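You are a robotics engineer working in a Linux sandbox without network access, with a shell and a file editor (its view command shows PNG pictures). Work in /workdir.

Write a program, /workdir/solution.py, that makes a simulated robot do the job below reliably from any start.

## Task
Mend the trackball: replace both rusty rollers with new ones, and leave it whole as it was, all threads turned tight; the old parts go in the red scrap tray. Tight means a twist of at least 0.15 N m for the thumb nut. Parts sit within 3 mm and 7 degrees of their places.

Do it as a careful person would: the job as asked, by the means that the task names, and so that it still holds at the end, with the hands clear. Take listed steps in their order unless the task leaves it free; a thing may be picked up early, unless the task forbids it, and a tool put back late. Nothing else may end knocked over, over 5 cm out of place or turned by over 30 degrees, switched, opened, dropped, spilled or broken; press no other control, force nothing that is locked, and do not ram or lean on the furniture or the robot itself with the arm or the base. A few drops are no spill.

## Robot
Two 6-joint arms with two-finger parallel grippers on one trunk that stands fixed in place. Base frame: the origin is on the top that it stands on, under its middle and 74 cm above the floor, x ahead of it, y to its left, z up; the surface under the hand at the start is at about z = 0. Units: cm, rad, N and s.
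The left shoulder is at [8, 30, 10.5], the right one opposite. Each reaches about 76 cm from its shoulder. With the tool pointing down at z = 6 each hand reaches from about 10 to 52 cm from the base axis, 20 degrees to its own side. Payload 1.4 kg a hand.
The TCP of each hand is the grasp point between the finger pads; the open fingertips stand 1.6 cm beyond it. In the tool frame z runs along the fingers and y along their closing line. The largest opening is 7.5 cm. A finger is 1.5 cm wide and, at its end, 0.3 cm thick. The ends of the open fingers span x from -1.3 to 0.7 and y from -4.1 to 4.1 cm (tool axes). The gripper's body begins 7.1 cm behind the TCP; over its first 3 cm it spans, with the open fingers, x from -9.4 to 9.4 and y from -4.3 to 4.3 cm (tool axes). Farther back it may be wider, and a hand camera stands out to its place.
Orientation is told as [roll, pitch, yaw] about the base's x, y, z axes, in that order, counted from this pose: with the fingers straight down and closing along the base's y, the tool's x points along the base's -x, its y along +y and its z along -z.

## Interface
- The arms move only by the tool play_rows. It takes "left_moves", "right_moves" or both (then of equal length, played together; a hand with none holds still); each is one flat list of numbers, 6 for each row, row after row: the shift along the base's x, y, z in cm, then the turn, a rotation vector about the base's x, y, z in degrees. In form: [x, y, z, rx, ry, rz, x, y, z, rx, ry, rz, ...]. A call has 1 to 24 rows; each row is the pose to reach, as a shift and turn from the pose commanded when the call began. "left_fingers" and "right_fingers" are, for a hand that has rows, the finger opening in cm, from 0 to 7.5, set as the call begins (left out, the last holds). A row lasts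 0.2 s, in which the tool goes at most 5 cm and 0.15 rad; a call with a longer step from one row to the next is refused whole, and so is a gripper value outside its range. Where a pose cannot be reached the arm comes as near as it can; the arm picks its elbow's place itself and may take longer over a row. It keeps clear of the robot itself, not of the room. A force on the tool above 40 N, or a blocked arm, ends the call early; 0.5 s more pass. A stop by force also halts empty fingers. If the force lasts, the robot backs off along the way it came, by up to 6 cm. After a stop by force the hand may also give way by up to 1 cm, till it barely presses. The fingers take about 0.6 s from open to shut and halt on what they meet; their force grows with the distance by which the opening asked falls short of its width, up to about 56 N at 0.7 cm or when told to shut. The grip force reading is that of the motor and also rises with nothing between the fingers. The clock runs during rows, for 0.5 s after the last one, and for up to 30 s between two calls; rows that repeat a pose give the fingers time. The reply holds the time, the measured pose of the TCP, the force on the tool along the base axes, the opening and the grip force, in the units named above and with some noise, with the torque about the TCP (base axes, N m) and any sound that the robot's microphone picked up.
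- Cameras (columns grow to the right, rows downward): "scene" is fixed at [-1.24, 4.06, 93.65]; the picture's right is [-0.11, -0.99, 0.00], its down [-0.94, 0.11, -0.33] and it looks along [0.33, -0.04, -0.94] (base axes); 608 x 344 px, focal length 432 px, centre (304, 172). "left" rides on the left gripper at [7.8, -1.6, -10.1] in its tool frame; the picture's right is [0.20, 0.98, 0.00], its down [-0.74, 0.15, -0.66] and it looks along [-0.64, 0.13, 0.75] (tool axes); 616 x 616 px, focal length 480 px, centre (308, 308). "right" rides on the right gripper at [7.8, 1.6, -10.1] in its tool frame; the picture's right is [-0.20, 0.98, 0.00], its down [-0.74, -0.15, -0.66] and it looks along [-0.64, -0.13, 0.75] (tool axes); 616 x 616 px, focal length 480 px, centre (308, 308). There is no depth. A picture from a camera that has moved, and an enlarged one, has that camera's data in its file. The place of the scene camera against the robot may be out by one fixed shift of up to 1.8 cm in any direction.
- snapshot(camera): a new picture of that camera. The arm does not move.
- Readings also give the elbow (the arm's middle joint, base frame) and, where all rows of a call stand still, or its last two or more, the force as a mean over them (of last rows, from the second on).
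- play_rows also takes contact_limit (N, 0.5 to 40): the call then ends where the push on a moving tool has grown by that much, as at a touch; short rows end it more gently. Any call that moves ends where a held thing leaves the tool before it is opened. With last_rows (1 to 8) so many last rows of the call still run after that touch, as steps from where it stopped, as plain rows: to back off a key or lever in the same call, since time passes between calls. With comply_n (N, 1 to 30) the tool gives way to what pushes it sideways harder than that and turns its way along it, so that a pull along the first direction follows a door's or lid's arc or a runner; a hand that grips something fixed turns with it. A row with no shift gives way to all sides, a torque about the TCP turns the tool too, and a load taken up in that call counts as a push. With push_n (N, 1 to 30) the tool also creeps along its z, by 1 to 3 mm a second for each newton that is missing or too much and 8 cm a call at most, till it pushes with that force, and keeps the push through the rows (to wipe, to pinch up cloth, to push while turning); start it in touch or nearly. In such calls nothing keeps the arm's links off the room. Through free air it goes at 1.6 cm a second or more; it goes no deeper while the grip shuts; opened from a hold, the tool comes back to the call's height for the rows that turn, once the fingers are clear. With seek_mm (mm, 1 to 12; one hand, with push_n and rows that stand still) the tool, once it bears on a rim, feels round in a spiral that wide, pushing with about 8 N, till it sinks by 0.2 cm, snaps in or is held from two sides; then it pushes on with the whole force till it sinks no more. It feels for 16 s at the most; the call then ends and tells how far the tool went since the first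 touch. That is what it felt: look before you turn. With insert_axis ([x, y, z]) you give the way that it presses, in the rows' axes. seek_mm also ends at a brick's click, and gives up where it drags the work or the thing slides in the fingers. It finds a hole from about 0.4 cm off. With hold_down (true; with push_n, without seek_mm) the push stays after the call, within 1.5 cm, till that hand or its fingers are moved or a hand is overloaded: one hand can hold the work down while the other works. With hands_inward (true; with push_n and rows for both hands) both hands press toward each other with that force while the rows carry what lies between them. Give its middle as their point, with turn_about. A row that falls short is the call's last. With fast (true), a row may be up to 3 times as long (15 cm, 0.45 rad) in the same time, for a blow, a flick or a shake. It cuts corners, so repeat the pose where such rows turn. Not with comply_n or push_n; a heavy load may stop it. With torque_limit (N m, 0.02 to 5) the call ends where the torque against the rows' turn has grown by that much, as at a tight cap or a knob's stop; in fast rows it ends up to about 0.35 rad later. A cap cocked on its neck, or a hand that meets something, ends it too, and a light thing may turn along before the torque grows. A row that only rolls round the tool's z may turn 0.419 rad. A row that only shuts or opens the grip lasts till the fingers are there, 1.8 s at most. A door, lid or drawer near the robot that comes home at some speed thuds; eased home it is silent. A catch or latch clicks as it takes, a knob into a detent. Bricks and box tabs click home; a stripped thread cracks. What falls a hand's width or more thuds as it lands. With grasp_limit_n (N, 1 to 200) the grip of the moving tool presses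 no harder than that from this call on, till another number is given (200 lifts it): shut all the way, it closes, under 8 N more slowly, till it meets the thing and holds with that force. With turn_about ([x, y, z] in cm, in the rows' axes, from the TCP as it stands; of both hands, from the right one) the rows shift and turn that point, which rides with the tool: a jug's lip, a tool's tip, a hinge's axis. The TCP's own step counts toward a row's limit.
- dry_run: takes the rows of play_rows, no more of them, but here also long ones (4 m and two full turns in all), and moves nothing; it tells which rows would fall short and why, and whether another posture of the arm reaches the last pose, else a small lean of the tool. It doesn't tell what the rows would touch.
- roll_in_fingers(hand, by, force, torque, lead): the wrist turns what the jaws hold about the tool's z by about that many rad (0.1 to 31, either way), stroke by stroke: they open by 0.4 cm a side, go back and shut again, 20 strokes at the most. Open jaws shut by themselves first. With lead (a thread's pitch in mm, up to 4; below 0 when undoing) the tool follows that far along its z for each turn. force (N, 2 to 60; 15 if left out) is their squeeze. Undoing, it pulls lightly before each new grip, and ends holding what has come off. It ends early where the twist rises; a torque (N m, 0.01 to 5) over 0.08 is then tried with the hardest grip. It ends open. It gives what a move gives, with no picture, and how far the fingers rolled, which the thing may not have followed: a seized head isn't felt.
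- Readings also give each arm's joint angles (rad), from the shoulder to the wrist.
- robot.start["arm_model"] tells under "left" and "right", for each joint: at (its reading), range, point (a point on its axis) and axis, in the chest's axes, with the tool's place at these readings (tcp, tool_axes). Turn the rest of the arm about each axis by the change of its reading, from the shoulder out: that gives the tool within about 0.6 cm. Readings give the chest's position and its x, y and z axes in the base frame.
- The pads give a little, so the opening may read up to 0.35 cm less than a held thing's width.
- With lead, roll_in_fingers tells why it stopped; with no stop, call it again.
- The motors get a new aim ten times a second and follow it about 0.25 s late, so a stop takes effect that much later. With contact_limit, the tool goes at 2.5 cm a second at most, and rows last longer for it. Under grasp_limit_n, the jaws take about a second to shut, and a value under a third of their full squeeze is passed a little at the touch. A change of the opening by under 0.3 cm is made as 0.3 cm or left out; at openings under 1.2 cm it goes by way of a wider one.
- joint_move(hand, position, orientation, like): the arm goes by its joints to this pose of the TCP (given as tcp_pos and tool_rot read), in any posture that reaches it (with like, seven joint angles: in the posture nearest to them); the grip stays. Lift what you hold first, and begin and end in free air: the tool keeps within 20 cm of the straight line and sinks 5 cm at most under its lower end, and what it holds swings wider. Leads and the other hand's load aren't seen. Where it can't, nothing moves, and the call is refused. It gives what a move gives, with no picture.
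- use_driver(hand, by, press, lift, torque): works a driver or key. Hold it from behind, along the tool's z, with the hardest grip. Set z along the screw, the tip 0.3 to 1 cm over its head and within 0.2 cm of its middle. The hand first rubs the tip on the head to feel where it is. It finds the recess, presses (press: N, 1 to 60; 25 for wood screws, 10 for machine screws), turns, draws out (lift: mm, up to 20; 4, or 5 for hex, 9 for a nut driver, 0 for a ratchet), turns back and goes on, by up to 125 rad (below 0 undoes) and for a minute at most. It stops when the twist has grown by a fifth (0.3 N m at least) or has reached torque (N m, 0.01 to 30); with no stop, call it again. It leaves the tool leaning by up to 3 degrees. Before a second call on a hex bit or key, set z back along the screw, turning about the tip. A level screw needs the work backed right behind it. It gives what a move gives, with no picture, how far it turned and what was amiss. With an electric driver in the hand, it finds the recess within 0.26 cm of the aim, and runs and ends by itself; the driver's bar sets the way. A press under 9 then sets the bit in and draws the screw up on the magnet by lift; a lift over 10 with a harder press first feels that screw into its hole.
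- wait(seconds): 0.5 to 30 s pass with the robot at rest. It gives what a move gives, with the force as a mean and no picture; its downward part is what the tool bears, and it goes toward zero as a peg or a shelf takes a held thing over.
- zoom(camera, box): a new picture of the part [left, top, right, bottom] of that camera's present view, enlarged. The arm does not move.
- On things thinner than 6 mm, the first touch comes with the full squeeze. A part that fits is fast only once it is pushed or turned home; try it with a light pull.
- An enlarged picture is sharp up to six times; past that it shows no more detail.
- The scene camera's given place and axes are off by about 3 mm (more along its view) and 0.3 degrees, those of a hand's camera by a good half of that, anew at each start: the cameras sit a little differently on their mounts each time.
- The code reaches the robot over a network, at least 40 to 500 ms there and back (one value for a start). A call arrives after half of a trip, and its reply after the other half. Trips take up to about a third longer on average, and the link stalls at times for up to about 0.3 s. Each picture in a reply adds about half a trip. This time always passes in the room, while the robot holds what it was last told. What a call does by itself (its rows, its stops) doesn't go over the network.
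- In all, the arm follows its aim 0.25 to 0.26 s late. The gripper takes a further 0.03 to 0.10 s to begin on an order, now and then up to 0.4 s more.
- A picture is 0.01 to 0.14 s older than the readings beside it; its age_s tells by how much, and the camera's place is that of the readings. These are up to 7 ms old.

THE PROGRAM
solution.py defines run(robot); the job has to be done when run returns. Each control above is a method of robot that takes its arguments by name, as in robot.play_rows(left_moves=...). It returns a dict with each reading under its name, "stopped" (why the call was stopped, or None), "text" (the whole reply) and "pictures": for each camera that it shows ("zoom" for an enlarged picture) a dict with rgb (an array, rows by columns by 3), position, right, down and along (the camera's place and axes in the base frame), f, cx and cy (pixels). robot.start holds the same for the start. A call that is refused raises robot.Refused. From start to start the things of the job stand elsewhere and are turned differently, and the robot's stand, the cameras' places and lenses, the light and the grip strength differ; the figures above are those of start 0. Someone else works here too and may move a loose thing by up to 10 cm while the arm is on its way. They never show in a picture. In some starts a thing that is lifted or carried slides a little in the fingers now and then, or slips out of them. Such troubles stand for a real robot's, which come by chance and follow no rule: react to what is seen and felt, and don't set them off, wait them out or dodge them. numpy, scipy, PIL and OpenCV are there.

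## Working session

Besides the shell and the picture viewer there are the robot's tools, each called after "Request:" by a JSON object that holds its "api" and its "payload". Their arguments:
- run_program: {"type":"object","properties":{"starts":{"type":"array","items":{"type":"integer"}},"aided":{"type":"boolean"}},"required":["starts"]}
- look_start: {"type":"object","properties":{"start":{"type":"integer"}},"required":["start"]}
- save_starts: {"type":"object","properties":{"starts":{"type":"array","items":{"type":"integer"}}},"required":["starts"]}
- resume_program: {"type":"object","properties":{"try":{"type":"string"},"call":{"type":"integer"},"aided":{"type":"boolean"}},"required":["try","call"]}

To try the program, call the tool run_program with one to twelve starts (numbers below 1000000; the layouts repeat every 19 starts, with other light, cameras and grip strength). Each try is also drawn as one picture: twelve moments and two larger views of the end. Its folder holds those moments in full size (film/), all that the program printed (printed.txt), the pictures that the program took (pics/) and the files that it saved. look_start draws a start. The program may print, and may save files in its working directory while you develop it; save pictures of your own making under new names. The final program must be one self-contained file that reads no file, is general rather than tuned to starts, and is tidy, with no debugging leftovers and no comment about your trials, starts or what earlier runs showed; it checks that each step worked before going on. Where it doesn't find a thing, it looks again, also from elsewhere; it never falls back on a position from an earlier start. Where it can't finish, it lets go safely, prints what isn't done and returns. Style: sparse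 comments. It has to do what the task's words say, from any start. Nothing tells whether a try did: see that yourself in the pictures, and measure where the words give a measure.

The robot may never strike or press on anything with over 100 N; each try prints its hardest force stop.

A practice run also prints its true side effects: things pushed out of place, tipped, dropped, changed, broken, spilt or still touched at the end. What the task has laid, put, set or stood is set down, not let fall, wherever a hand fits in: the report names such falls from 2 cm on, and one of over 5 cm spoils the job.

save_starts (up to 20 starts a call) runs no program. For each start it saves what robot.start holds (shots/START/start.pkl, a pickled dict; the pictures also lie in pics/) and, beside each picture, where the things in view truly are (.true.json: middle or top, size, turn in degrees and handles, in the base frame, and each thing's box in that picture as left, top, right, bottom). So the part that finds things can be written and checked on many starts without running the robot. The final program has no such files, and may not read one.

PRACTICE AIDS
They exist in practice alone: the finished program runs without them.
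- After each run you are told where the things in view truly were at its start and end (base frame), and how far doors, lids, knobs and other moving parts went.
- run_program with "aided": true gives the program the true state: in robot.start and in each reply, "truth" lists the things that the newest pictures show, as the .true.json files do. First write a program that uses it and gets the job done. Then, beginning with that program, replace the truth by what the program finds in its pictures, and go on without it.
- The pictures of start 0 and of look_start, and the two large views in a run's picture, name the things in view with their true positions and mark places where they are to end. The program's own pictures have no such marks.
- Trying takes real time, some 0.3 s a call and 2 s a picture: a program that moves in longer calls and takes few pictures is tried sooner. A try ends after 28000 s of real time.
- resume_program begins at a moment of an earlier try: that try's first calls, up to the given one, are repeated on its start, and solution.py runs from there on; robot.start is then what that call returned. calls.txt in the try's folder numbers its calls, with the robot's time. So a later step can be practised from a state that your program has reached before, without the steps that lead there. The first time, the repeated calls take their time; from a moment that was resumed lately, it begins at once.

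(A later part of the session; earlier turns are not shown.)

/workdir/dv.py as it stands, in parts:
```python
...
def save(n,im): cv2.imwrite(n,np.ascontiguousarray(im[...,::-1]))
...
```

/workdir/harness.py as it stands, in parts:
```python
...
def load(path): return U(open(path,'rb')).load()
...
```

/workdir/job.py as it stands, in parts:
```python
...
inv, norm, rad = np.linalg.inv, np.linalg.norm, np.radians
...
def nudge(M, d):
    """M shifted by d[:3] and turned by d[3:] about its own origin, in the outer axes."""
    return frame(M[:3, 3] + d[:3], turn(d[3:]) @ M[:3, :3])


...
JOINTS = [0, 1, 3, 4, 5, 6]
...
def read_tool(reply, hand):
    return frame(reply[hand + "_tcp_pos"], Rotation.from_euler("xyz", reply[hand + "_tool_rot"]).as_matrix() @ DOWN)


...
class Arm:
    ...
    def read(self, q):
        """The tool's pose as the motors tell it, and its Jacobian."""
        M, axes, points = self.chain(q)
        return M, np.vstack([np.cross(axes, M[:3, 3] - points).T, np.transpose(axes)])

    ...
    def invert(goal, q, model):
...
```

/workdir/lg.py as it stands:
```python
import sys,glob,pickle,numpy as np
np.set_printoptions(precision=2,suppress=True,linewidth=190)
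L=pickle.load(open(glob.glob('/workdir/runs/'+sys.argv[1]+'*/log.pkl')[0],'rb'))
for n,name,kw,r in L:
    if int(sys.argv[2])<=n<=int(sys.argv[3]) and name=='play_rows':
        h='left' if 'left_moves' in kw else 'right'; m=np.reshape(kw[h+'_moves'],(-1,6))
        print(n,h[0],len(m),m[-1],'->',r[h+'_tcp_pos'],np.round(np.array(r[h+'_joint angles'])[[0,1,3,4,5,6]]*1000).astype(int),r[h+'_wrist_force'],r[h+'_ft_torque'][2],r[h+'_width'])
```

```bash
cd /workdir; awk '/STEP 17/{p=1} p' runs/028_start69/trace.txt | cut -c1-200 | head -60; echo; grep -B6 -A12 "^#568 MISHAP" runs/028_start59/trace.txt | cut -c1-200
```

```text
#641 STEP 17 turning the nuts on tight
#642   travel left (-11.31 30.60 15.22 y1 l4) 5.1s
#643   travel right (-6.20 -12.17 7.76 y45 l3) 3.7s
#644   locate thumb nut 0.67/1.00 [0.04 -0.00 0.11 -0.8 0.8 -0.0] (-6.01 -12.25 1.42 y-0)  case 0.67/263[0.13 -0.04 0.03 0.1 -0.1 -0.1] ar 0.69/298[0.00 0.01 -0.00 -0.0 0.0 0.0]
#645    settle z5.16 [-0.03 -0.01 -0.03] -> [-0.03 -0.01 -0.03 -0.1 0.2 0.2] n0 F[0.5, 1.6, 2.2] T[-0.01, 0.06, -0.03] w3.67 g0
#646   locate thumb nut 0.67/0.95 [0.00 -0.04 -0.03 0.3 2.0 -0.0] (-6.00 -12.30 1.40 y-0)  case 0.66/130[-0.02 0.02 0.00 0.0 -0.0 0.1] ar 0.72/254[0.01 0.05 -0.02 -0.0 0.1 0.0]
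#647    settle z3.64 [-0.02 0.01 0.00] -> [-0.02 0.01 0.00 -0.1 0.2 0.2] n0 F[0.0, 0.7, 2.3] T[-0.08, 0.05, -0.04] w3.67 g0
#648   locate thumb nut 0.59/1.00 [-0.06 -0.03 0.04 -0.2 1.5 -0.0] (-6.03 -12.34 1.42 y-0)  case 0.63/76[-0.03 0.03 0.01 0.0 0.0 0.1] ar 0.74/240[0.02 0.00 0.01 -0.0 -0.0 0.0]
#651    settle z3.16 [0.12 -0.06 -0.02] -> [0.02 -0.01 0.05 0.1 0.0 0.1] n2 F[-0.3, 0.4, -0.5] T[-0.02, 0.03, -0.01] w3.67 g0
#652    grip (0, 30) (-6.14 -12.46 3.13 y45 l3) F[0.5, 0.9, -0.5] T[-0.03, -0.04, -0.07] w2.34 g30
#655   load thumb nut 0.50/0.57 [-0.03 -0.00 -0.01 -0.1 1.1 -0.0] (-5.98 -12.34 3.88 y45) w2.34 case 0.67/133[0.03 0.01 -0.01 0.0 -0.0 -0.1] ar 0.72/272[-0.02 -0.03 0.01 0.0 0.0 -0.0]
#656   travel right (5.11 -5.16 11.02 y148 l4) 5.4s
#657   load thumb nut 0.53/0.57 [-0.01 0.00 0.01 0.1 0.5 -0.0] (5.00 -5.20 9.48 y148) w2.34 case 0.66/411[0.06 -0.09 0.16 0.1 -0.2 -0.1] ar 0.66/195[0.01 -0.00 -0.01 0.0 0.1 -0.0]
#665    settle z9.26 [0.02 -0.03 0.39] -> [-0.05 -0.02 -0.07 -0.4 0.1 0.2] n7 F[6.1, 5.4, 2.1] T[-0.02, -0.03, -0.05] w2.34 g30
#666   load thumb nut 0.60/0.58 [-0.00 0.00 0.01 0.1 0.2 -0.0] (4.93 -4.96 7.66 y148) w2.34 case 0.66/354[-0.09 0.08 0.05 0.1 0.0 0.2] ar 0.59/124[-0.00 0.01 -0.01 -0.0 0.0 0.0]
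#669    settle z8.82 [0.07 -0.03 0.13] -> [-0.02 0.01 0.12 0.4 0.5 -0.3] n2 F[-2.3, -2.8, -1.2] T[0.01, -0.01, -0.02] w2.34 g30
#670   load thumb nut 0.59/0.58 [-0.00 -0.00 0.02 -0.0 0.6 -0.0] (5.13 -5.12 6.98 y148) w2.34 case 0.63/353[0.04 -0.04 -0.01 -0.0 -0.0 -0.1] ar 0.64/119[0.00 0.00 -0.00 0.0 -0.0 -0.0]
#676    settle z8.58 [-0.07 0.07 -0.11] -> [0.00 -0.02 -0.06 0.1 0.2 -0.1] n5 F[-1.9, -1.6, -1.0] T[0.01, -0.05, 0.02] w2.34 g30
#679    wind -3.79 [0.06 0.03 0.38 0.1 -0.5 0.3] F[4.6, 2.7, 3.4] T[-0.11, -0.23, 0.09] w2.34 g30
#681    stud [-0.11  0.04  1.77] (5.05 -4.87 8.45 y-69 l6) F[-8.8, -5.8, -4.5] T[0.09, -0.23, -0.03] w2.34 g30
#686    grip (3.7,) (4.91 -4.86 8.37 y-69 l6) F[-3.6, -2.6, -2.0] T[0.01, -0.06, -0.02] w3.74 g0
#687   travel right (7.62 -2.69 10.69 y40 l11) 6.7s
#688   gauge 0.500 -> 0.511 case 0.71/117[-0.04 -0.11 -0.17 -0.3 0.3 -0.1] ar 0.60/136[-0.01 -0.02 0.01 0.2 -0.1 -0.2]
#694    settle z9.75 [-0.40 -0.44 0.21] -> [-1.21 -1.04 -0.47 -2.8 3.2 -0.0] n5 F[0.4, 0.9, -0.5] T[0.32, -0.46, 0.02] w3.74 g0
#694 MISHAP Mishap: the hand was stopped on its way down
#694 RECOVER {'keep': True}
#695    grip (4.94,) (6.18 -4.18 9.98 y39 l7) F[-6.5, -5.0, -2.7] T[0.05, -0.06, 0.0] w4.93 g0
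#697   travel right (7.16 -3.19 10.71 y39 l11) 3.0s
#698   gauge 0.511 -> 0.440 case 0.72/133[0.01 0.03 -0.05 -0.0 0.0 0.0] ar 0.71/134[-0.01 -0.02 -0.00 0.1 -0.1 -0.1]
#700    settle z9.68 [-0.77 -0.46 0.24] -> [-1.25 -0.88 -0.43 -2.6 3.2 0.1] n1 F[2.7, 2.7, 0.5] T[0.17, -0.32, -0.07] w3.74 g0
#700 MISHAP Mishap: the hand was stopped on its way down
#700 RECOVER {'keep': True}
#701    grip (4.94,) (6.19 -4.19 10.01 y39 l7) F[-5.1, -3.9, -3.5] T[0.07, -0.08, 0.0] w4.93 g0
#703   travel right (7.44 -2.95 10.83 y39 l11) 2.9s
#704   gauge 0.440 -> 0.437 case 0.72/122[-0.01 -0.01 -0.04 -0.0 0.0 0.0] ar 0.69/136[-0.01 -0.02 0.00 0.1 -0.0 -0.1]
#705    settle z9.68 [-1.06 -0.85 0.17] -> [-1.06 -0.85 0.17 -2.0 2.3 -0.0] n0 F[9.9, 7.8, 2.0] T[0.3, -0.34, 0.01] w3.74 g0
#705 MISHAP Mishap: the hand was stopped on its way down
#705 RECOVER {'keep': False}
#706    grip (4.94,) (6.52 -3.71 9.94 y39 l8) F[5.4, 3.9, 1.6] T[0.09, -0.12, -0.01] w4.93 g0
#708   travel right (8.18 -2.40 10.48 y39 l13) 2.7s
#709   gauge 0.437 -> 0.448 case 0.76/95[-0.00 0.02 -0.09 -0.1 0.1 0.1] ar 0.68/134[-0.01 -0.02 0.01 0.2 -0.0 -0.1]
#710    settle z9.69 [-1.09 -0.90 0.23] -> [-1.09 -0.90 0.23 -2.2 2.7 -0.0] n0 F[-2.2, -1.5, -4.1] T[0.44, -0.51, -0.04] w3.74 g0
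#710 MISHAP Mishap: the hand was stopped on its way down
#710 RECOVER {'keep': True}
#711    grip (4.94,) (6.08 -4.11 9.34 y39 l7) F[0.4, 0.9, -0.8] T[0.06, -0.07, 0.05] w4.93 g0
#713   travel right (8.51 -2.22 10.85 y39 l14) 2.9s
#714   gauge 0.448 -> 0.435 case 0.74/87[0.00 0.06 -0.08 -0.0 0.0 0.1] ar 0.69/138[-0.01 -0.02 0.01 0.1 -0.0 -0.1]
#716    settle z9.67 [-0.83 -0.78 0.23] -> [-1.55 -1.26 0.00 -2.9 3.9 -0.1] n1 F[-9.9, -7.5, -5.3] T[0.4, -0.5, 0.0] w3.74 g0
#716 MISHAP Mishap: the hand was stopped on its way down
#716 RECOVER {'keep': True}
#717    grip (4.94,) (6.64 -3.76 9.55 y39 l8) F[4.3, 2.5, 1.0] T[0.04, -0.09, -0.01] w4.93 g0
#719   travel right (8.39 -2.10 10.69 y39 l14) 2.8s
#720   gauge 0.435 -> 0.446 case 0.76/83[0.11 0.00 -0.09 -0.1 -0.0 -0.0] ar 0.69/134[-0.01 -0.02 0.00 0.1 -0.0 -0.1]
#721    settle z9.69 [-0.99 -0.74 0.34] -> [-0.99 -0.74 0.34 -1.7 2.4 -0.0] n0 F[7.1, 5.4, 0.7] T[0.34, -0.41, 0.02] w3.74 g0
#721 MISHAP Mishap: the hand was stopped on its way down
#721 RECOVER {'keep': False}
#722    grip (4.94,) (6.28 -4.00 9.72 y39 l8) F[0.3, -1.9, -1.9] T[0.13, -0.19, 0.01] w4.93 g0
#724   travel right (9.12 -1.63 9.99 y39 l15) 3.0s
#725   gauge 0.446 -> 0.446 case 0.78/66[-0.04 -0.08 -0.17 -0.2 0.2 0.0] ar 0.66/115[-0.02 -0.02 0.02 0.2 -0.1 -0.1]
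#727    settle z9.69 [-0.81 -0.69 0.48] -> [-1.45 -1.04 0.24 -2.4 3.6 -0.0] n1 F[-6.3, -5.1, -4.1] T[0.35, -0.39, 0.0] w3.74 g0

#564   gauge 0.075 -> 0.074 case 0.65/356[0.03 -0.05 -0.04 -0.0 0.0 0.3] ar 0.61/84[-0.02 -0.00 0.02 0.1 -0.0 0.0]
#564 CHECKPOINT 17 t=933
#564 STEP 17 turning the nuts on tight
#565   travel left (6.58 -14.80 7.50 y-44 l9) 6.1s
#566   locate thumb nut 0.62/1.00 [0.06 -0.54 0.07 0.5 -0.2 -0.0] (4.01 -12.40 1.77 y-0)  case - ar -
#568    settle z5.53 [-0.46 0.53 0.16] -> [-0.92 0.90 -0.47 2.9 2.2 -0.6] n1 F[-8.0, 10.2, -4.8] T[-0.27, -0.29, 0.07] w3.67 g0
#568 MISHAP Mishap: the hand was stopped on its way down
#568 RECOVER {'keep': True}
#569    grip (4.87,) (4.94 -13.42 6.11 y-44 l4) F[-2.4, 1.3, -0.7] T[-0.04, -0.05, -0.02] w4.87 g0
#571   travel left (7.37 -16.74 7.53 y-30 l13) 2.7s
#572   locate thumb nut 0.62/0.88 [0.33 -0.10 0.07 -0.4 0.1 0.0] (4.34 -12.50 1.84 y-0)  case - ar -
#578    settle z5.60 [-0.61 0.81 0.11] -> [-0.95 1.14 -0.35 2.9 2.6 -0.1] n5 F[1.5, -1.2, -1.5] T[-0.37, -0.38, 0.04] w3.67 g0
#578 MISHAP Mishap: the hand was stopped on its way down
#578 RECOVER {'keep': True}
#579    grip (4.87,) (5.39 -13.70 5.79 y-29 l4) F[7.1, -8.2, 5.1] T[-0.03, 0.11, 0.01] w4.87 g0
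#581   travel left (7.15 -15.91 7.02 y-15 l9) 2.9s
#582   locate thumb nut 0.61/1.00 [-0.07 0.06 -0.04 -1.8 0.8 0.0] (4.27 -12.44 1.81 y0)  case - ar -
#588    settle z5.56 [0.33 -0.34 0.40] -> [-0.08 0.03 -0.06 0.0 0.1 -0.4] n5 F[1.4, -1.4, 0.0] T[0.01, 0.03, -0.02] w3.67 g0
#589   locate thumb nut 0.62/1.00 [-0.22 0.26 -0.18 -0.1 1.1 -0.0] (4.09 -12.17 1.41 y-0)  case 0.61/119[-0.12 0.02 0.05 -0.1 -0.0 0.2] ar 0.54/84[0.10 0.07 -0.20 0.4 -0.1 -0.3]
```

```bash
cd /workdir; python lg.py 028_start69 686 705; python lg.py 028_start59 565 572;  python lg.py 028_start59 581 584; python - <<'E'
from harness import *
j=load('runs/028_start69/cp_17.pkl')[1][1]; a=j.arms[1]; print(a.range.T, a.lag*1e3, a.error[:12])
E
grep -B8 -A5 "^#295 MISHAP" runs/028_start75/trace.txt | cut -c1-250;  grep -B4 -A2 "^#326 MISHAP" runs/028_start75/trace.txt | cut -c1-250; grep -B4 -A2 "^#305 MISHAP" runs/028_start69/trace.txt | cut -c1-250
```

```text
686 r 2 [ 0.17 -0.05 -0.19 -0.42  0.34 -0.07] -> [40.9, -1.19, 8.94] [ 620  648 1100 1360 1634 1850] [-3.6, -2.6, -2.0] -0.02 3.74
687 r 24 [  0.31   0.48   2.47  -3.22  -7.86 109.12] -> [43.46, 1.0, 11.2] [ 679  913  538 1422 1536    7] [3.6, 3.1, -1.7] -0.05 3.74
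689 r 6 [-0.93 -0.98 -1.06 -2.3   2.26 -0.39] -> [41.14, -0.86, 9.95] [ 679  864  677 1449 1538    7] [-5.5, -4.5, -4.5] -0.01 3.74
690 r 1 [ 0.31  0.09 -0.71 -0.83 -0.02 -0.06] -> [41.69, -0.65, 10.16] [ 679  873  653 1443 1548    9] [-11.0, -9.0, -5.9] 0.01 3.74
691 r 1 [-0.71 -0.3   0.45 -0.1   1.36  0.08] -> [41.37, -0.86, 9.66] [ 679  878  667 1450 1543    7] [6.4, 4.3, 0.0] 0.0 3.74
692 r 1 [ 0.08  0.11  0.12  0.36 -0.19 -0.1 ] -> [41.61, -0.67, 10.15] [ 677  873  653 1445 1541    7] [-4.9, -3.6, -4.0] -0.04 3.74
693 r 1 [-0.27 -0.18 -0.4  -0.36  0.97  0.03] -> [41.33, -0.93, 9.61] [ 675  874  672 1449 1538    7] [-7.3, -5.8, -5.6] -0.05 3.74
694 r 1 [ 0.23  0.24  0.4   0.88 -0.6  -0.09] -> [41.96, -0.29, 10.68] [ 677  874  630 1443 1532    7] [0.4, 0.9, -0.5] 0.02 3.74
695 r 2 [ 1.89  1.27  0.29  2.92 -4.83 -0.05] -> [42.08, -0.38, 10.43] [ 675  874  637 1435 1538    7] [-6.5, -5.0, -2.7] 0.0 4.93
696 r 2 [ 0.03 -0.18  2.61  1.72 -2.41 -0.17] -> [42.36, -0.25, 12.32] [ 674  845  616 1436 1538    7] [4.2, 4.0, -0.8] -0.05 4.93
697 r 6 [-0.11  0.4  -2.24 -1.94  3.22 -0.08] -> [43.07, 0.59, 11.25] [ 677  894  571 1424 1534    9] [-9.3, -7.8, -6.8] -0.01 3.74
699 r 5 [-1.44 -1.65 -0.69 -3.29  2.74  0.2 ] -> [41.53, -0.87, 9.84] [ 675  876  660 1450 1545    7] [6.6, 5.5, 1.6] 0.01 3.74
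700 r 1 [ 0.15  0.4  -0.04  0.95  0.07  0.02] -> [42.02, -0.45, 10.57] [ 674  874  634 1443 1538    7] [2.7, 2.7, 0.5] -0.07 3.74
701 r 2 [ 1.42  0.87  0.26  2.3  -3.53 -0.18] -> [42.12, -0.4, 10.48] [ 674  874  637 1435 1538    7] [-5.1, -3.9, -3.5] 0.0 4.93
702 r 2 [-0.04 -0.08  2.79  1.98 -2.48  0.04] -> [42.52, -0.14, 12.68] [ 674  845  604 1436 1538    7] [5.2, 5.8, 2.3] -0.04 4.93
703 r 5 [-0.1   0.44 -2.46 -2.13  3.43 -0.11] -> [43.39, 0.85, 11.4] [ 677  904  548 1422 1536    9] [-2.8, -1.8, -2.1] 0.0 3.74
705 r 6 [-1.53 -1.56 -0.45 -2.9   2.88  0.23] -> [41.88, -0.43, 9.94] [ 675  887  635 1445 1536    7] [9.9, 7.8, 2.0] 0.01 3.74
565 l 17 [  9.55 -17.76  -3.54   0.8   -3.52 -35.43] -> [37.25, -8.11, 7.86] [ 867  995  520 1407 1560  152] [-7.6, 8.6, -5.4] 0.08 3.67
567 l 7 [-1.14  0.69 -1.78  3.1   2.01  0.85] -> [34.95, -6.19, 5.5] [ 878  984  639 1440 1567  168] [0.0, 0.4, -0.8] -0.05 3.67
568 l 1 [ 0.24 -0.17 -0.02 -0.86  0.27 -0.55] -> [35.42, -6.55, 6.18] [ 876  979  620 1433 1564  164] [-8.0, 10.2, -4.8] 0.07 3.67
569 l 2 [ 0.99 -0.85  0.34 -2.45 -2.47  0.97] -> [35.58, -6.77, 6.31] [ 876  981  613 1426 1566  168] [-2.4, 1.3, -0.7] -0.02 4.87
570 l 5 [ 0.14 -0.17  3.89 -2.82 -2.39  0.29] -> [36.82, -8.25, 9.74] [ 876  955  520 1415 1567  176] [-2.0, 2.9, -4.5] 0.01 4.87
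571 l 6 [ 0.85 -1.03 -2.33 -0.74  2.71 14.55] -> [38.11, -10.06, 8.04] [ 860 1031  450 1379 1566  405] [-5.6, 6.4, -4.2] -0.04 3.67
581 l 7 [ 0.1  -0.07 -1.95  1.07  4.38 14.83] -> [37.97, -9.23, 7.49] [ 833 1021  492 1403 1562  642] [6.3, -6.6, -0.4] -0.05 3.67
583 l 7 [-1.53  1.81 -1.95  1.58  3.8  -0.83] -> [34.55, -5.4, 5.33] [ 820  920  777 1408 1534  630] [8.2, -8.2, 0.9] 0.02 3.67
584 l 1 [ 0.43 -0.67  0.28 -1.13 -1.79 -0.41] -> [35.0, -5.79, 5.51] [ 820  918  771 1389 1534  627] [-5.7, 5.2, -2.8] 0.05 3.67
[[-2.58 -1.54  0.03 -1.54  0.03 -2.06]
 [ 3.02  2.06  3.05  1.54  3.11  2.06]] [[ -4.42  -9.93 -15.19  -9.99  -5.62  -8.02]
 [  3.9   11.67   7.21   6.3    6.35   4.66]] [ 0.01  0.01  0.    0.06  0.03 -0.01 -0.   -0.    0.    0.    0.   -0.  ]
#279    settle z6.42 [0.01 0.04 0.05] -> [0.01 0.04 0.05 -0.0 -0.1 0.2] n0 F[-3.9, -9.0, -2.7] T[0.08, -0.01, 0.02] w2.79 g0
#280   locate rusty roller 0.69/0.95 [0.05 -0.12 -0.05 0.0 -0.2 0.0] (0.00 3.35 3.60 y0) seated case 0.68/229[0.01 0.04 -0.04 -0.1 -0.1 -0.0]
#282    settle z4.92 [-0.05 -0.05 0.11] -> [-0.06 -0.04 0.10 0.1 -0.3 -0.2] n1 F[2.2, 4.9, 0.6] T[-0.08, 0.01, -0.06] w2.79 g0
#283   locate rusty roller 0.67/0.93 [0.05 -0.11 -0.04 0.0 -0.1 -0.0] (0.00 3.35 3.60 y0) seated case 0.67/214[0.02 0.04 -0.04 -0.1 -0.1 0.0]
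#290    settle z4.42 [-0.04 -0.02 0.08] -> [0.06 0.03 0.04 0.2 -0.3 -0.1] n6 F[-3.5, -4.6, -1.8] T[-0.05, -0.01, 0.03] w2.79 g0
#291    grip (0, 30) (-0.43 3.29 4.38 y0 l10) F[-5.3, -8.5, -0.2] T[0.04, -0.03, -0.06] w1.32 g21
#294   load rusty roller 0.71/0.57 [-0.04 -0.02 0.05 -0.0 -0.2 -0.3] (0.04 3.20 5.93 y0) w1.29 case 0.60/596[0.01 -0.13 -0.03 -0.2 0.1 -0.1] ar 0.61/80[0.00 0.00 -0.00 -0.0 -0.0 0.0]
#295 !! play_rows stopped in row 8 (right hand): the held thing left the tool; the commanded pose is now the measured one stopped in row 8 (right hand): the held thing left the tool; the commanded pose is now the measured one
#295 MISHAP Mishap: the arm was stopped on its way
#295 RECOVER {'keep': True}
#296   load rusty roller None [0.00 0.00 0.00 0.0 0.0 0.0] (3.19 -11.35 10.15 y8) w0.00 case 0.64/265[0.03 0.06 0.03 0.1 -0.1 0.0] ar 0.63/113[-0.01 0.00 0.02 -0.0 -0.1 0.1]
#297    grip (1.2,) (2.76 -11.46 11.06 y8 l7) F[-0.7, 0.2, -0.3] T[-0.04, 0.04, 0.01] w1.20 g0
#299   travel right (1.05 -13.55 12.92 y44 l4) 2.5s
#300   peer (array([  3.19, -11.35]), 0) case 0.68/607[0.07 -0.10 0.04 -0.1 -0.1 -0.2] ar 0.66/125[-0.00 -0.00 0.02 -0.0 -0.0 0.0]
#306   locate rusty roller 0.65/0.92 [0.00 -0.01 0.03 -0.2 0.2 -0.0] (2.26 -10.07 2.82 y44)  case 0.56/260[-0.03 0.01 -0.00 -0.0 0.0 0.0] ar -
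#314    settle z4.23 [-0.06 -0.20 -0.43] -> [-0.03 -0.06 -0.33 -0.3 -0.2 0.0] n7 F[6.1, 5.5, 6.2] T[0.09, -0.1, 0.0] w2.81 g0
#315   locate rusty roller 0.67/0.92 [0.02 0.06 -0.08 0.2 -0.2 0.1] (2.29 -10.01 2.74 y44)  case 0.51/199[0.01 -0.01 0.03 0.0 -0.0 0.0] ar -
#326    settle z3.65 [0.08 -0.06 -0.86] -> [0.03 -0.03 -0.69 -0.6 -0.0 0.1] n10 F[2.5, 1.4, 10.9] T[0.38, -0.19, -0.03] w2.81 g1
#326 MISHAP Mishap: the hand was stopped on its way down
#326 RECOVER {'keep': True}
#327    grip (4.01,) (2.22 -10.12 4.41 y43 l11) F[0.2, 0.3, 0.1] T[-0.03, 0.05, -0.05] w4.00 g0
#291   locate rusty roller 0.73/1.00 [0.07 0.02 -0.02 0.0 -0.1 0.1] (0.00 3.35 3.60 y0) seated case 0.73/244[-0.03 -0.00 -0.01 -0.0 -0.0 0.1]
#293    settle z6.42 [0.09 -0.08 0.05] -> [0.00 0.05 0.09 0.3 -0.1 0.2] n1 F[3.0, 2.9, 0.6] T[-0.02, 0.1, -0.02] w2.81 g0
#294   locate rusty roller 0.74/0.95 [0.07 0.02 -0.00 0.0 -0.1 -0.0] (0.00 3.35 3.60 y0) seated case 0.73/227[-0.01 -0.01 -0.02 -0.1 -0.0 0.0]
#305    settle z4.92 [0.11 -0.05 0.04] -> [0.34 0.31 0.56 0.7 -0.6 0.0] n10 F[8.3, 9.1, 1.9] T[-0.09, 0.06, 0.03] w2.81 g0
#305 MISHAP Mishap: the hand was stopped on its way down
#305 RECOVER {'keep': True}
#306    grip (4.01,) (-0.69 3.06 4.32 y-0 l9) F[2.9, 3.2, 1.0] T[-0.01, 0.02, -0.01] w4.00 g0
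```

View /workdir/runs/028_start69/film.png

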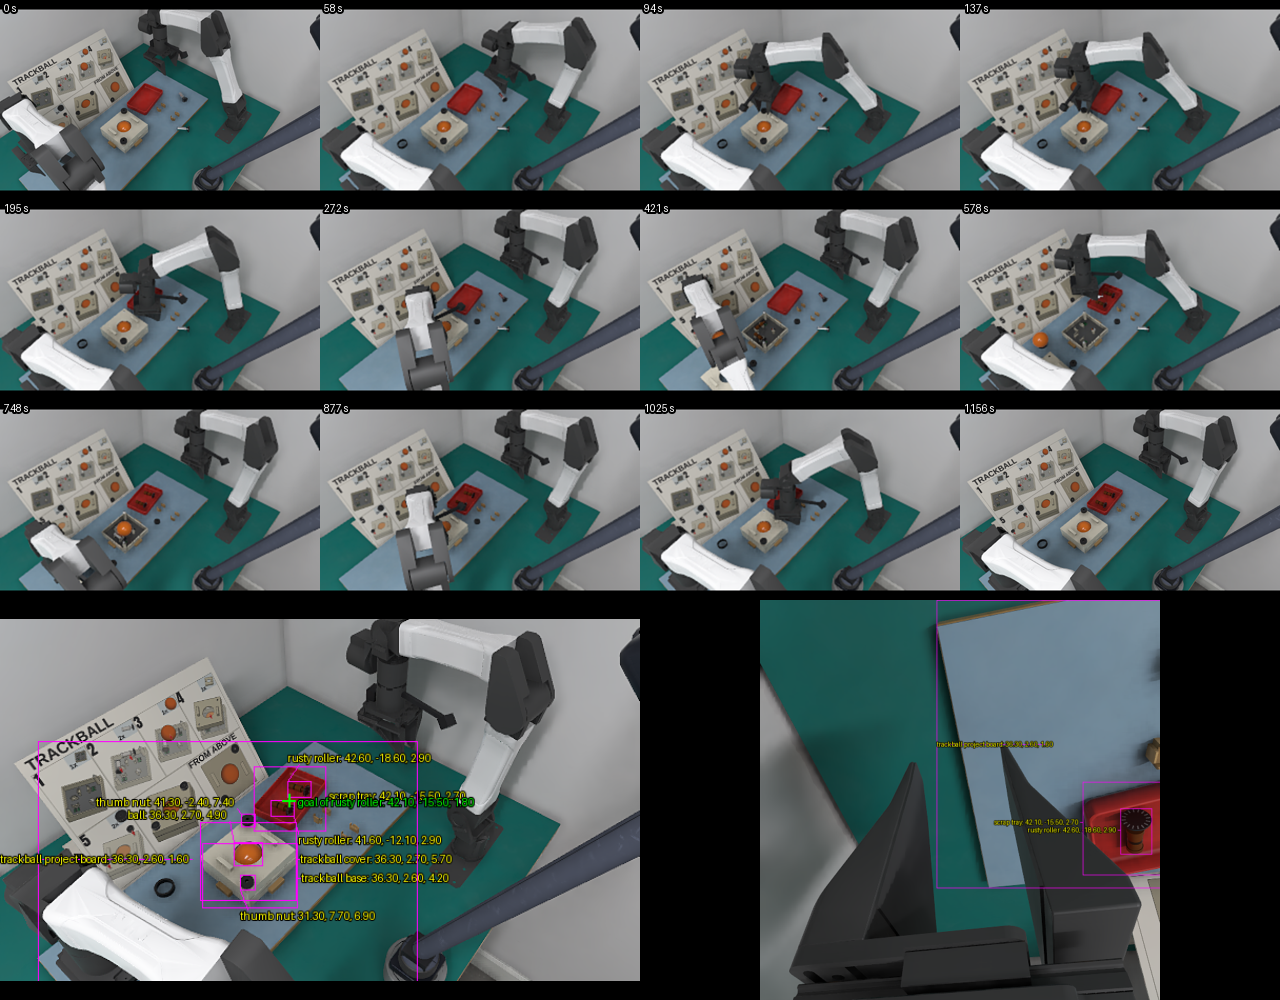

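```bash
cd /workdir; cat > t9.py <<'E'
from harness import *
from job import *
import glob
out=[]
for run in sorted(glob.glob('runs/028*')+glob.glob('runs/021*')):
  try: L=pickle.load(open(run+'/log.pkl','rb'))
  except Exception: continue
  j=load(run+'/cp_00.pkl')[1][1]
  for ia,a in enumerate(j.arms):
    h=a.hand; aim=a.aim.copy()
    for n,name,kw,r in L:
        if name=='play_rows' and h+'_moves' in kw:
            row=np.reshape(kw[h+'_moves'],(-1,6))[-1]
            M=nudge(a.read(aim)[0],np.r_[row[:3],rad(row[3:])]); 
            q2=np.array(r[h+'_joint angles'])[JOINTS]
            t=a.invert(M,q2,a.read)
            if r['stopped'] or t is None or 'out of reach' in r['text']: aim=a.invert(read_tool(r,h),q2,a.read); continue
            T=np.array(r[h+'_ft_torque'])
            out.append(np.r_[ia,q2,t,norm(T[:2]),int(run[-2:]),n]); aim=t
o=np.array(out); np.save('v/j.npy',o)
for ia in (0,1):
  for lo in np.arange(-2.1,2.1,0.2):
    s=o[(o[:,0]==ia)&(o[:,6]>lo)&(o[:,6]<=lo+.2)&(o[:,10]>1.36)]
    if len(s):
        s=s[np.argsort(-s[:,10])][:5]
        print(ia,'%.1f'%lo,' '.join('%.2f>%.2f(T%.2f j4 %.2f)'%(x[10],x[4],x[13],x[5]) for x in s[:4]))
E
python t9.py
```

```text
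0 -1.9 1.53>1.52(T0.37 j4 1.37) 1.52>1.50(T0.28 j4 1.37) 1.50>1.48(T0.29 j4 1.37) 1.48>1.47(T0.24 j4 1.37)
0 -1.7 1.53>1.52(T0.16 j4 1.32) 1.52>1.52(T0.21 j4 1.32) 1.50>1.50(T0.43 j4 1.32) 1.49>1.50(T0.05 j4 1.32)
0 -1.5 1.53>1.50(T0.09 j4 1.55) 1.49>1.49(T0.03 j4 1.56) 1.46>1.45(T0.05 j4 1.56) 1.45>1.46(T0.33 j4 1.32)
0 -1.3 1.52>1.50(T0.08 j4 1.55) 1.42>1.41(T0.29 j4 1.45) 1.41>1.40(T0.15 j4 1.45) 1.36>1.36(T0.07 j4 1.51)
0 -1.1 1.41>1.40(T0.21 j4 1.45) 1.41>1.40(T0.23 j4 1.46) 1.41>1.40(T0.26 j4 1.47)
0 -0.9 1.47>1.46(T0.09 j4 1.56) 1.43>1.44(T0.09 j4 1.57) 1.41>1.40(T0.26 j4 1.47) 1.41>1.39(T0.04 j4 1.47)
0 -0.7 1.49>1.49(T0.08 j4 1.50) 1.41>1.41(T0.07 j4 1.55) 1.40>1.39(T0.34 j4 1.48) 1.40>1.39(T0.24 j4 1.48)
0 -0.5 1.52>1.52(T0.04 j4 1.56) 1.47>1.47(T0.05 j4 1.57) 1.44>1.44(T0.05 j4 1.57) 1.44>1.44(T0.07 j4 1.57)
0 -0.3 1.53>1.53(T0.06 j4 1.45) 1.44>1.43(T0.02 j4 1.57) 1.44>1.43(T0.02 j4 1.57) 1.44>1.42(T0.03 j4 1.57)
0 -0.1 1.53>1.53(T0.06 j4 1.53) 1.53>1.52(T0.05 j4 1.55) 1.53>1.52(T0.02 j4 1.56) 1.52>1.51(T0.07 j4 1.55)
0 0.1 1.54>1.53(T0.07 j4 1.55) 1.52>1.52(T0.02 j4 1.55) 1.52>1.41(T0.81 j4 1.56) 1.51>1.50(T0.08 j4 1.55)
0 0.3 1.53>1.38(T0.81 j4 1.57) 1.52>1.43(T0.53 j4 1.56) 1.52>1.44(T0.48 j4 1.56) 1.51>1.44(T0.41 j4 1.56)
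0 0.5 1.53>1.40(T0.69 j4 1.56) 1.52>1.51(T0.08 j4 1.62) 1.51>1.51(T0.09 j4 1.55) 1.50>1.51(T0.09 j4 1.63)
0 0.7 1.51>1.50(T0.01 j4 1.54) 1.50>1.50(T0.08 j4 1.53) 1.48>1.48(T0.00 j4 1.49) 1.48>1.50(T0.07 j4 1.53)
0 0.9 1.39>1.37(T0.11 j4 1.54) 1.38>1.36(T0.23 j4 1.54) 1.37>1.37(T0.44 j4 1.55) 1.36>1.36(T0.35 j4 1.54)
0 1.3 1.42>1.43(T0.03 j4 1.59) 1.39>1.38(T0.02 j4 1.55)
0 1.5 1.51>1.49(T0.08 j4 1.74) 1.50>1.49(T0.04 j4 1.72) 1.49>1.49(T0.06 j4 1.73)
0 1.7 1.53>1.53(T0.07 j4 1.65) 1.53>1.52(T0.06 j4 1.65) 1.53>1.51(T0.05 j4 1.59) 1.53>1.52(T0.02 j4 1.59)
1 -2.1 1.47>1.45(T0.10 j4 1.45) 1.46>1.45(T0.01 j4 1.45) 1.46>1.45(T0.09 j4 1.45) 1.45>1.44(T0.05 j4 1.63)
1 -1.9 1.53>1.52(T0.03 j4 1.42) 1.53>1.53(T0.01 j4 1.51) 1.53>1.51(T0.04 j4 1.43) 1.53>1.52(T0.05 j4 1.50)
1 -1.7 1.53>1.52(T0.07 j4 1.48) 1.53>1.53(T0.04 j4 1.48) 1.53>1.49(T0.25 j4 1.47) 1.52>1.52(T0.01 j4 1.48)
1 -1.5 1.52>1.50(T0.01 j4 1.40) 1.51>1.50(T0.03 j4 1.39) 1.50>1.49(T0.05 j4 1.38) 1.50>1.49(T0.06 j4 1.39)
1 -1.3 1.53>1.52(T0.09 j4 1.50) 1.53>1.51(T0.06 j4 1.18) 1.46>1.46(T0.04 j4 1.58) 1.46>1.45(T0.08 j4 1.61)
1 -1.1 1.52>1.51(T0.07 j4 1.61) 1.49>1.49(T0.09 j4 1.48) 1.46>1.45(T0.08 j4 1.52) 1.45>1.39(T0.60 j4 1.49)
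1 -0.9 1.50>1.49(T0.05 j4 1.57) 1.49>1.49(T0.01 j4 1.46) 1.47>1.47(T0.02 j4 1.60) 1.47>1.47(T0.10 j4 1.61)
1 -0.7 1.52>1.52(T0.12 j4 1.42) 1.51>1.49(T0.23 j4 1.43) 1.51>1.52(T0.11 j4 1.43) 1.49>1.46(T0.27 j4 1.57)
1 -0.5 1.42>1.42(T0.46 j4 1.55) 1.42>1.42(T0.46 j4 1.55) 1.42>1.42(T0.09 j4 1.55) 1.41>1.41(T0.13 j4 1.55)
1 -0.3 1.44>1.44(T0.04 j4 1.57) 1.44>1.44(T0.08 j4 1.57) 1.44>1.43(T0.05 j4 1.57) 1.44>1.42(T0.08 j4 1.57)
1 -0.1 1.57>1.45(T0.53 j4 1.54) 1.57>1.45(T0.55 j4 1.54) 1.56>1.39(T0.88 j4 1.54) 1.56>1.39(T1.02 j4 1.54)
1 0.1 1.49>1.49(T0.09 j4 1.60) 1.43>1.41(T0.25 j4 1.61) 1.42>1.43(T0.20 j4 1.61) 1.42>1.42(T0.34 j4 1.62)
1 0.3 1.42>1.43(T0.45 j4 1.64) 1.42>1.43(T0.36 j4 1.64) 1.42>1.42(T0.37 j4 1.63) 1.42>1.42(T0.08 j4 1.63)
1 0.5 1.52>1.54(T0.06 j4 1.71) 1.48>1.47(T0.04 j4 1.61) 1.46>1.46(T0.07 j4 1.54) 1.44>1.44(T0.04 j4 1.55)
1 0.7 1.53>1.53(T0.08 j4 1.73) 1.49>1.49(T0.01 j4 1.71) 1.49>1.45(T0.24 j4 1.55) 1.49>1.44(T0.30 j4 1.60)
1 0.9 1.52>1.51(T0.03 j4 1.68) 1.52>1.51(T0.06 j4 1.61) 1.52>1.50(T0.08 j4 1.68) 1.52>1.52(T0.07 j4 1.76)
1 1.1 1.47>1.46(T0.05 j4 1.59) 1.46>1.46(T0.06 j4 1.57) 1.45>1.44(T0.52 j4 1.70) 1.45>1.45(T0.25 j4 1.69)
1 1.3 1.53>1.49(T0.22 j4 1.80) 1.51>1.49(T0.09 j4 1.80) 1.49>1.48(T0.12 j4 1.80) 1.48>1.47(T0.27 j4 1.80)
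1 1.5 1.52>1.48(T0.16 j4 1.72) 1.51>1.47(T0.14 j4 1.72) 1.49>1.47(T0.12 j4 1.72) 1.48>1.47(T0.16 j4 1.71)
1 1.7 1.52>1.50(T0.16 j4 1.77) 1.50>1.49(T0.19 j4 1.77) 1.49>1.48(T0.23 j4 1.77) 1.47>1.47(T0.24 j4 1.77)
```

```bash
cd /workdir; python - <<'E'
import numpy as np
np.set_printoptions(precision=2,suppress=True,linewidth=170)
o=np.load('v/j.npy')
s=o[(o[:,10]-o[:,4]>0.045)]
for x in s[:45]: print(int(x[0]),int(x[14]),int(x[15]),x[1:7],x[7:13]-x[1:7],'T%.2f'%x[13])
print('ok ones with small elbow')
s=o[(o[:,10]-o[:,4]<0.025)&(o[:,4]>1.45)]
for x in s[np.argsort(s[:,3])][:14]: print(int(x[0]),int(x[14]),int(x[15]),x[1:7],x[7:13]-x[1:7],'T%.2f'%x[13])
E
```

```text
0 39 757 [0.64 0.53 1.32 1.29 1.59 1.5 ] [ 0.    0.   -0.01  0.05  0.01 -0.07] T0.53
0 39 758 [0.64 0.53 1.32 1.28 1.59 1.48] [ 0.    0.   -0.01  0.05  0.01 -0.07] T0.59
0 39 759 [0.64 0.53 1.32 1.28 1.59 1.45] [ 0.    0.   -0.01  0.06  0.01 -0.07] T0.50
0 39 760 [0.64 0.53 1.32 1.28 1.59 1.43] [ 0.    0.   -0.01  0.06  0.01 -0.07] T0.65
0 39 761 [0.63 0.53 1.32 1.27 1.58 1.41] [ 0.01  0.   -0.01  0.06  0.01 -0.07] T0.70
0 39 762 [0.64 0.53 1.32 1.27 1.58 1.38] [ 0.    0.   -0.01  0.07  0.01 -0.07] T0.75
0 39 763 [0.64 0.53 1.32 1.26 1.58 1.36] [ 0.    0.   -0.    0.07  0.01 -0.07] T0.76
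0 39 764 [0.64 0.53 1.32 1.26 1.58 1.34] [ 0.    0.   -0.01  0.07  0.01 -0.08] T0.65
0 39 765 [0.64 0.53 1.32 1.26 1.58 1.31] [ 0.    0.   -0.    0.07  0.02 -0.08] T0.80
0 39 766 [0.63 0.53 1.32 1.25 1.58 1.29] [ 0.01  0.   -0.    0.08  0.02 -0.08] T0.83
0 39 767 [0.63 0.53 1.32 1.25 1.58 1.26] [ 0.01  0.   -0.    0.08  0.02 -0.07] T0.80
0 39 768 [0.64 0.53 1.32 1.25 1.58 1.24] [ 0.    0.   -0.    0.08  0.02 -0.08] T0.69
0 39 769 [0.64 0.53 1.32 1.25 1.58 1.22] [ 0.    0.   -0.    0.09  0.02 -0.09] T0.76
0 39 770 [0.64 0.53 1.32 1.24 1.57 1.19] [ 0.    0.   -0.    0.09  0.02 -0.08] T0.88
0 39 771 [0.64 0.53 1.32 1.24 1.57 1.18] [ 0.    0.   -0.    0.09  0.03 -0.09] T0.89
0 39 772 [0.64 0.53 1.32 1.24 1.57 1.15] [ 0.    0.   -0.    0.1   0.03 -0.09] T0.93
0 39 773 [0.63 0.53 1.32 1.23 1.57 1.13] [ 0.01  0.   -0.    0.1   0.03 -0.09] T0.89
0 39 774 [0.63 0.53 1.32 1.23 1.57 1.1 ] [ 0.01  0.    0.    0.1   0.03 -0.09] T0.96
0 39 775 [0.64 0.53 1.32 1.23 1.57 1.08] [ 0.    0.    0.    0.1   0.03 -0.09] T0.89
0 39 776 [0.64 0.53 1.32 1.23 1.56 1.05] [ 0.    0.    0.    0.11  0.03 -0.09] T0.98
0 39 777 [0.64 0.53 1.32 1.22 1.56 1.03] [ 0.    0.    0.    0.11  0.04 -0.09] T1.01
0 39 778 [0.64 0.53 1.32 1.22 1.56 1.01] [ 0.    0.    0.    0.11  0.04 -0.1 ] T1.03
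0 39 779 [0.64 0.53 1.32 1.22 1.56 0.99] [ 0.    0.    0.    0.11  0.04 -0.1 ] T1.03
0 39 780 [0.64 0.53 1.32 1.22 1.56 0.96] [ 0.    0.    0.    0.12  0.04 -0.1 ] T1.02
0 39 781 [0.64 0.53 1.31 1.22 1.56 0.94] [ 0.    0.    0.01  0.12  0.04 -0.1 ] T1.00
1 41 824 [ 0.72  0.76  0.94  1.4   1.49 -1.17] [-0.    0.   -0.    0.05 -0.01  0.1 ] T0.62
1 41 825 [ 0.72  0.76  0.94  1.4   1.49 -1.15] [-0.   -0.    0.    0.05 -0.01  0.11] T0.66
1 41 826 [ 0.72  0.76  0.94  1.4   1.49 -1.12] [-0.   -0.    0.    0.05 -0.02  0.11] T0.49
1 41 827 [ 0.72  0.76  0.94  1.4   1.49 -1.1 ] [-0.   -0.   -0.    0.06 -0.02  0.11] T0.53
1 41 828 [ 0.72  0.76  0.94  1.39  1.49 -1.08] [ 0.   -0.    0.    0.06 -0.02  0.11] T0.65
1 41 829 [ 0.72  0.76  0.94  1.39  1.49 -1.06] [ 0.   -0.    0.    0.06 -0.02  0.11] T0.60
0 42 698 [ 0.69  0.17  1.75  1.23  1.56 -0.13] [ 0.   -0.02 -0.03  0.05  0.01 -0.01] T0.09
0 59 29 [0.67 0.86 0.67 1.43 1.54 0.01] [ 0.    0.02 -0.03  0.05 -0.    0.  ] T0.20
0 59 166 [ 0.57 -0.1   2.06  1.11  1.55  1.79] [-0.   -0.02 -0.03  0.05 -0.01  0.01] T0.14
0 59 565 [0.87 0.99 0.52 1.41 1.56 0.15] [ 0.01  0.01 -0.01  0.11  0.   -0.01] T0.81
0 59 567 [0.88 0.98 0.64 1.44 1.57 0.17] [ 0.01 -0.   -0.01  0.05  0.   -0.01] T0.28
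0 59 568 [0.88 0.98 0.62 1.43 1.56 0.16] [ 0.    0.01 -0.    0.05 -0.01 -0.02] T0.40
0 59 570 [0.88 0.95 0.52 1.42 1.57 0.18] [-0.    0.   -0.02  0.1  -0.   -0.01] T0.59
0 59 571 [0.86 1.03 0.45 1.38 1.57 0.41] [-0.01  0.03 -0.05  0.15 -0.01 -0.  ] T0.81
0 59 573 [0.85 0.99 0.63 1.43 1.56 0.4 ] [-0.   -0.01  0.01  0.05 -0.   -0.01] T0.35
0 59 574 [0.85 0.99 0.63 1.44 1.56 0.4 ] [ 0.    0.   -0.01  0.06  0.   -0.01] T0.35
0 59 575 [0.85 0.99 0.63 1.44 1.56 0.39] [-0.   -0.   -0.01  0.08 -0.01 -0.02] T0.41
0 59 576 [0.85 0.99 0.62 1.43 1.57 0.4 ] [ 0.    0.01  0.    0.08  0.   -0.01] T0.55
0 59 577 [0.85 0.99 0.63 1.44 1.56 0.4 ] [ 0.   -0.   -0.01  0.08 -0.01 -0.01] T0.48
0 59 578 [0.85 0.99 0.61 1.43 1.56 0.4 ] [ 0.    0.01 -0.    0.09 -0.01 -0.02] T0.53
ok ones with small elbow
1 67 380 [0.96 1.05 0.37 1.54 1.71 0.68] [-0.   -0.01  0.03 -0.02  0.    0.01] T0.06
1 39 268 [1.04 0.99 0.46 1.52 1.76 0.96] [ 0.    0.01 -0.01  0.01  0.01  0.  ] T0.07
1 67 294 [0.89 1.   0.46 1.46 1.64 0.92] [-0.    0.02 -0.03  0.01  0.    0.  ] T0.08
1 41 345 [ 0.82  0.96  0.48  1.49  1.57 -0.74] [ 0.    0.02 -0.02  0.01 -0.    0.  ] T0.05
1 67 260 [ 0.9   0.99  0.48  1.47  1.59 -0.66] [-0.    0.04 -0.05  0.01  0.   -0.01] T0.09
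1 40 294 [1.01 0.98 0.48 1.5  1.72 1.01] [ 0.    0.02 -0.03  0.02  0.01  0.  ] T0.03
1 39 344 [1.03 0.99 0.49 1.48 1.75 0.96] [-0.   -0.02 -0.   -0.    0.01  0.01] T0.09
1 42 293 [0.99 0.98 0.51 1.51 1.67 0.99] [ 0.01  0.   -0.01  0.01  0.01  0.01] T0.07
1 47 254 [0.99 0.96 0.51 1.5  1.68 1.02] [ 0.    0.03 -0.03  0.02  0.    0.01] T0.08
1 61 271 [0.99 0.94 0.54 1.51 1.68 1.  ] [ 0.    0.03 -0.02  0.02  0.    0.  ] T0.03
1 38 301 [ 0.64  0.85  0.55  1.5   1.6  -0.02] [ 0.01  0.    0.01 -0.01  0.   -0.  ] T0.04
1 66 285 [0.99 0.94 0.55 1.5  1.68 1.03] [ 0.    0.02 -0.03  0.01  0.01  0.  ] T0.01
1 59 271 [0.97 0.95 0.56 1.51 1.61 0.97] [-0.    0.01 -0.02  0.02  0.    0.01] T0.06
1 39 308 [ 0.97  0.93  0.56  1.47  1.52 -0.66] [ 0.   -0.02  0.01 -0.01 -0.01 -0.01] T0.07
```

```bash
cd /workdir; python - <<'E'
from harness import *
import glob
o=np.load('v/j.npy')
for run in sorted(glob.glob('runs/028*')+glob.glob('runs/021*')):
    try: j=load(sorted(glob.glob(run+'/cp_1*.pkl'))[-1])[1][1]
    except Exception: continue
    for ia,a in enumerate(j.arms):
        s=o[(o[:,0]==ia)&(o[:,14]==int(run[-2:]))]
        ok=s[s[:,10]-s[:,4]<0.02]; bad=s[(s[:,10]-s[:,4]>0.035)&(s[:,10]>1.44)]
        k=np.argmax(ok[:,4])
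        print(run[-2:],ia,np.round(a.error[:6],3)*100,'max ok %.2f (j2 %.2f)'%(ok[k,4],ok[k,3]),'true %.2f'%(ok[k,4]+a.error[3]),' '.join('%.2f/%.2f'%(x[4],x[3]) for x in bad[:6]))
E
```

```text
38 0 [-0.7  0.6  0.9  4.2 -0.2  3.1] max ok 1.47 (j2 0.89) true 1.51 
38 1 [-2.1  0.6  0.6  1.4 -4.6  1.7] max ok 1.53 (j2 0.88) true 1.54 1.43/1.03 1.44/1.02
39 0 [ 0.   1.1  0.4 -3.3  1.8 -0.5] max ok 1.50 (j2 0.90) true 1.46 
39 1 [-3.3  2.3  0.4  3.4 -3.7  5.2] max ok 1.52 (j2 0.46) true 1.55 
40 0 [ 1.6 -0.   0.9  6.   2.4 -5.2] max ok 1.44 (j2 0.93) true 1.50 
40 1 [-0.2  0.8  0.4  0.8 -1.3 -0.6] max ok 1.50 (j2 0.48) true 1.51 
41 0 [-0.5  1.4 -0.1  1.4  1.9 -3. ] max ok 1.51 (j2 0.87) true 1.52 
41 1 [-0.4  1.2 -0.5 -1.7 -0.9 -1.3] max ok 1.53 (j2 0.83) true 1.51 1.49/0.91 1.42/0.94 1.41/0.94 1.41/0.94 1.40/0.94 1.40/0.94
42 0 [-0.8  0.5 -0.4 -2.1 -2.6  3.3] max ok 1.49 (j2 1.16) true 1.47 
42 1 [ 1.   1.2 -0.9  2.6  3.4  0.6] max ok 1.51 (j2 0.51) true 1.54 
43 0 [-0.2  1.   1.7 10.6 -2.1  1.1] max ok 1.44 (j2 1.09) true 1.54 
43 1 [-0.1 -0.5  0.1  0.7  3.9 -4.9] max ok 1.50 (j2 0.80) true 1.51 
47 0 [ 1.1  0.2  1.7 -3.5  3.  -0.5] max ok 1.52 (j2 0.82) true 1.49 
47 1 [ 0.6  1.2  0.2  0.7  3.6 -2.4] max ok 1.47 (j2 0.90) true 1.47 
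59 0 [-2.9  0.7  0.2  5.7  2.  -5. ] max ok 1.50 (j2 1.10) true 1.55 1.43/0.67 1.41/0.52 1.44/0.64 1.43/0.62 1.42/0.52 1.38/0.45
59 1 [ 1.3  0.6  0.9  0.9 -0.2 -0.6] max ok 1.51 (j2 0.56) true 1.52 
61 0 [ 0.4  0.7  0.  -2.6 -2.6  2.9] max ok 1.52 (j2 0.58) true 1.49 
61 1 [-6.   0.5  0.4  1.5  3.9  1.6] max ok 1.52 (j2 0.89) true 1.53 1.41/1.07 1.43/1.06
65 0 [-1.8  0.4  1.2  3.5 -2.3 -1.5] max ok 1.49 (j2 1.12) true 1.53 
65 1 [ 0.4  0.8 -0.9  3.6  3.5 -7.3] max ok 1.49 (j2 0.60) true 1.52 
66 0 [-0.2  1.  -0.2 -1.9  2.7 -1.1] max ok 1.52 (j2 0.82) true 1.50 
66 1 [ 0.8  1.1 -0.4  2.   3.8 -2.7] max ok 1.50 (j2 0.55) true 1.52 
67 0 [ 0.7  0.5 -0.2 -0.4  1.2 -1.2] max ok 1.53 (j2 0.90) true 1.53 1.49/0.70 1.45/1.02 1.45/1.02 1.45/1.02 1.46/1.01
67 1 [-0.2  0.1  0.8 -1.3 -2.4 -2.8] max ok 1.54 (j2 0.37) true 1.52 
68 0 [-2.1  0.1  0.6  2.5  6.5 -5.3] max ok 1.50 (j2 0.92) true 1.52 
68 1 [ 2.8 -0.1  0.4 -0.4  1.9  5.9] max ok 1.51 (j2 0.81) true 1.51 
69 0 [ 1.7  1.1 -1.  -5.3  1.2  0.3] max ok 1.52 (j2 0.81) true 1.47 
69 1 [ 0.7  0.6  0.3  6.2  2.7 -1.2] max ok 1.48 (j2 0.96) true 1.55 1.44/0.62 1.45/0.71 1.44/0.56 1.42/0.54 1.45/0.68 1.44/0.65
70 0 [-2.9 -0.1 -0.1 -0.2  7.4 -3.9] max ok 1.53 (j2 0.64) true 1.53 
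70 1 [-2.7  0.5  0.4 -1.5 -1.   1.1] max ok 1.47 (j2 0.72) true 1.45 
73 0 [ 1.9 -0.2  0.2 -0.6  0.8  3.5] max ok 1.51 (j2 0.89) true 1.51 
73 1 [ 1.2 -0.8  0.4 -6.1  2.4  4.3] max ok 1.53 (j2 1.04) true 1.47 1.46/1.15 1.47/1.11 1.48/1.10
75 0 [-1.1  0.6  0.2 -0.2  0.4 -3.5] max ok 1.53 (j2 0.84) true 1.53 
75 1 [ 0.7  1.2  0.2  8.4  0.2 -3.5] max ok 1.45 (j2 1.84) true 1.53 1.45/0.82 1.41/0.66 1.44/0.89 1.44/0.93 1.43/0.89 1.40/0.52
```

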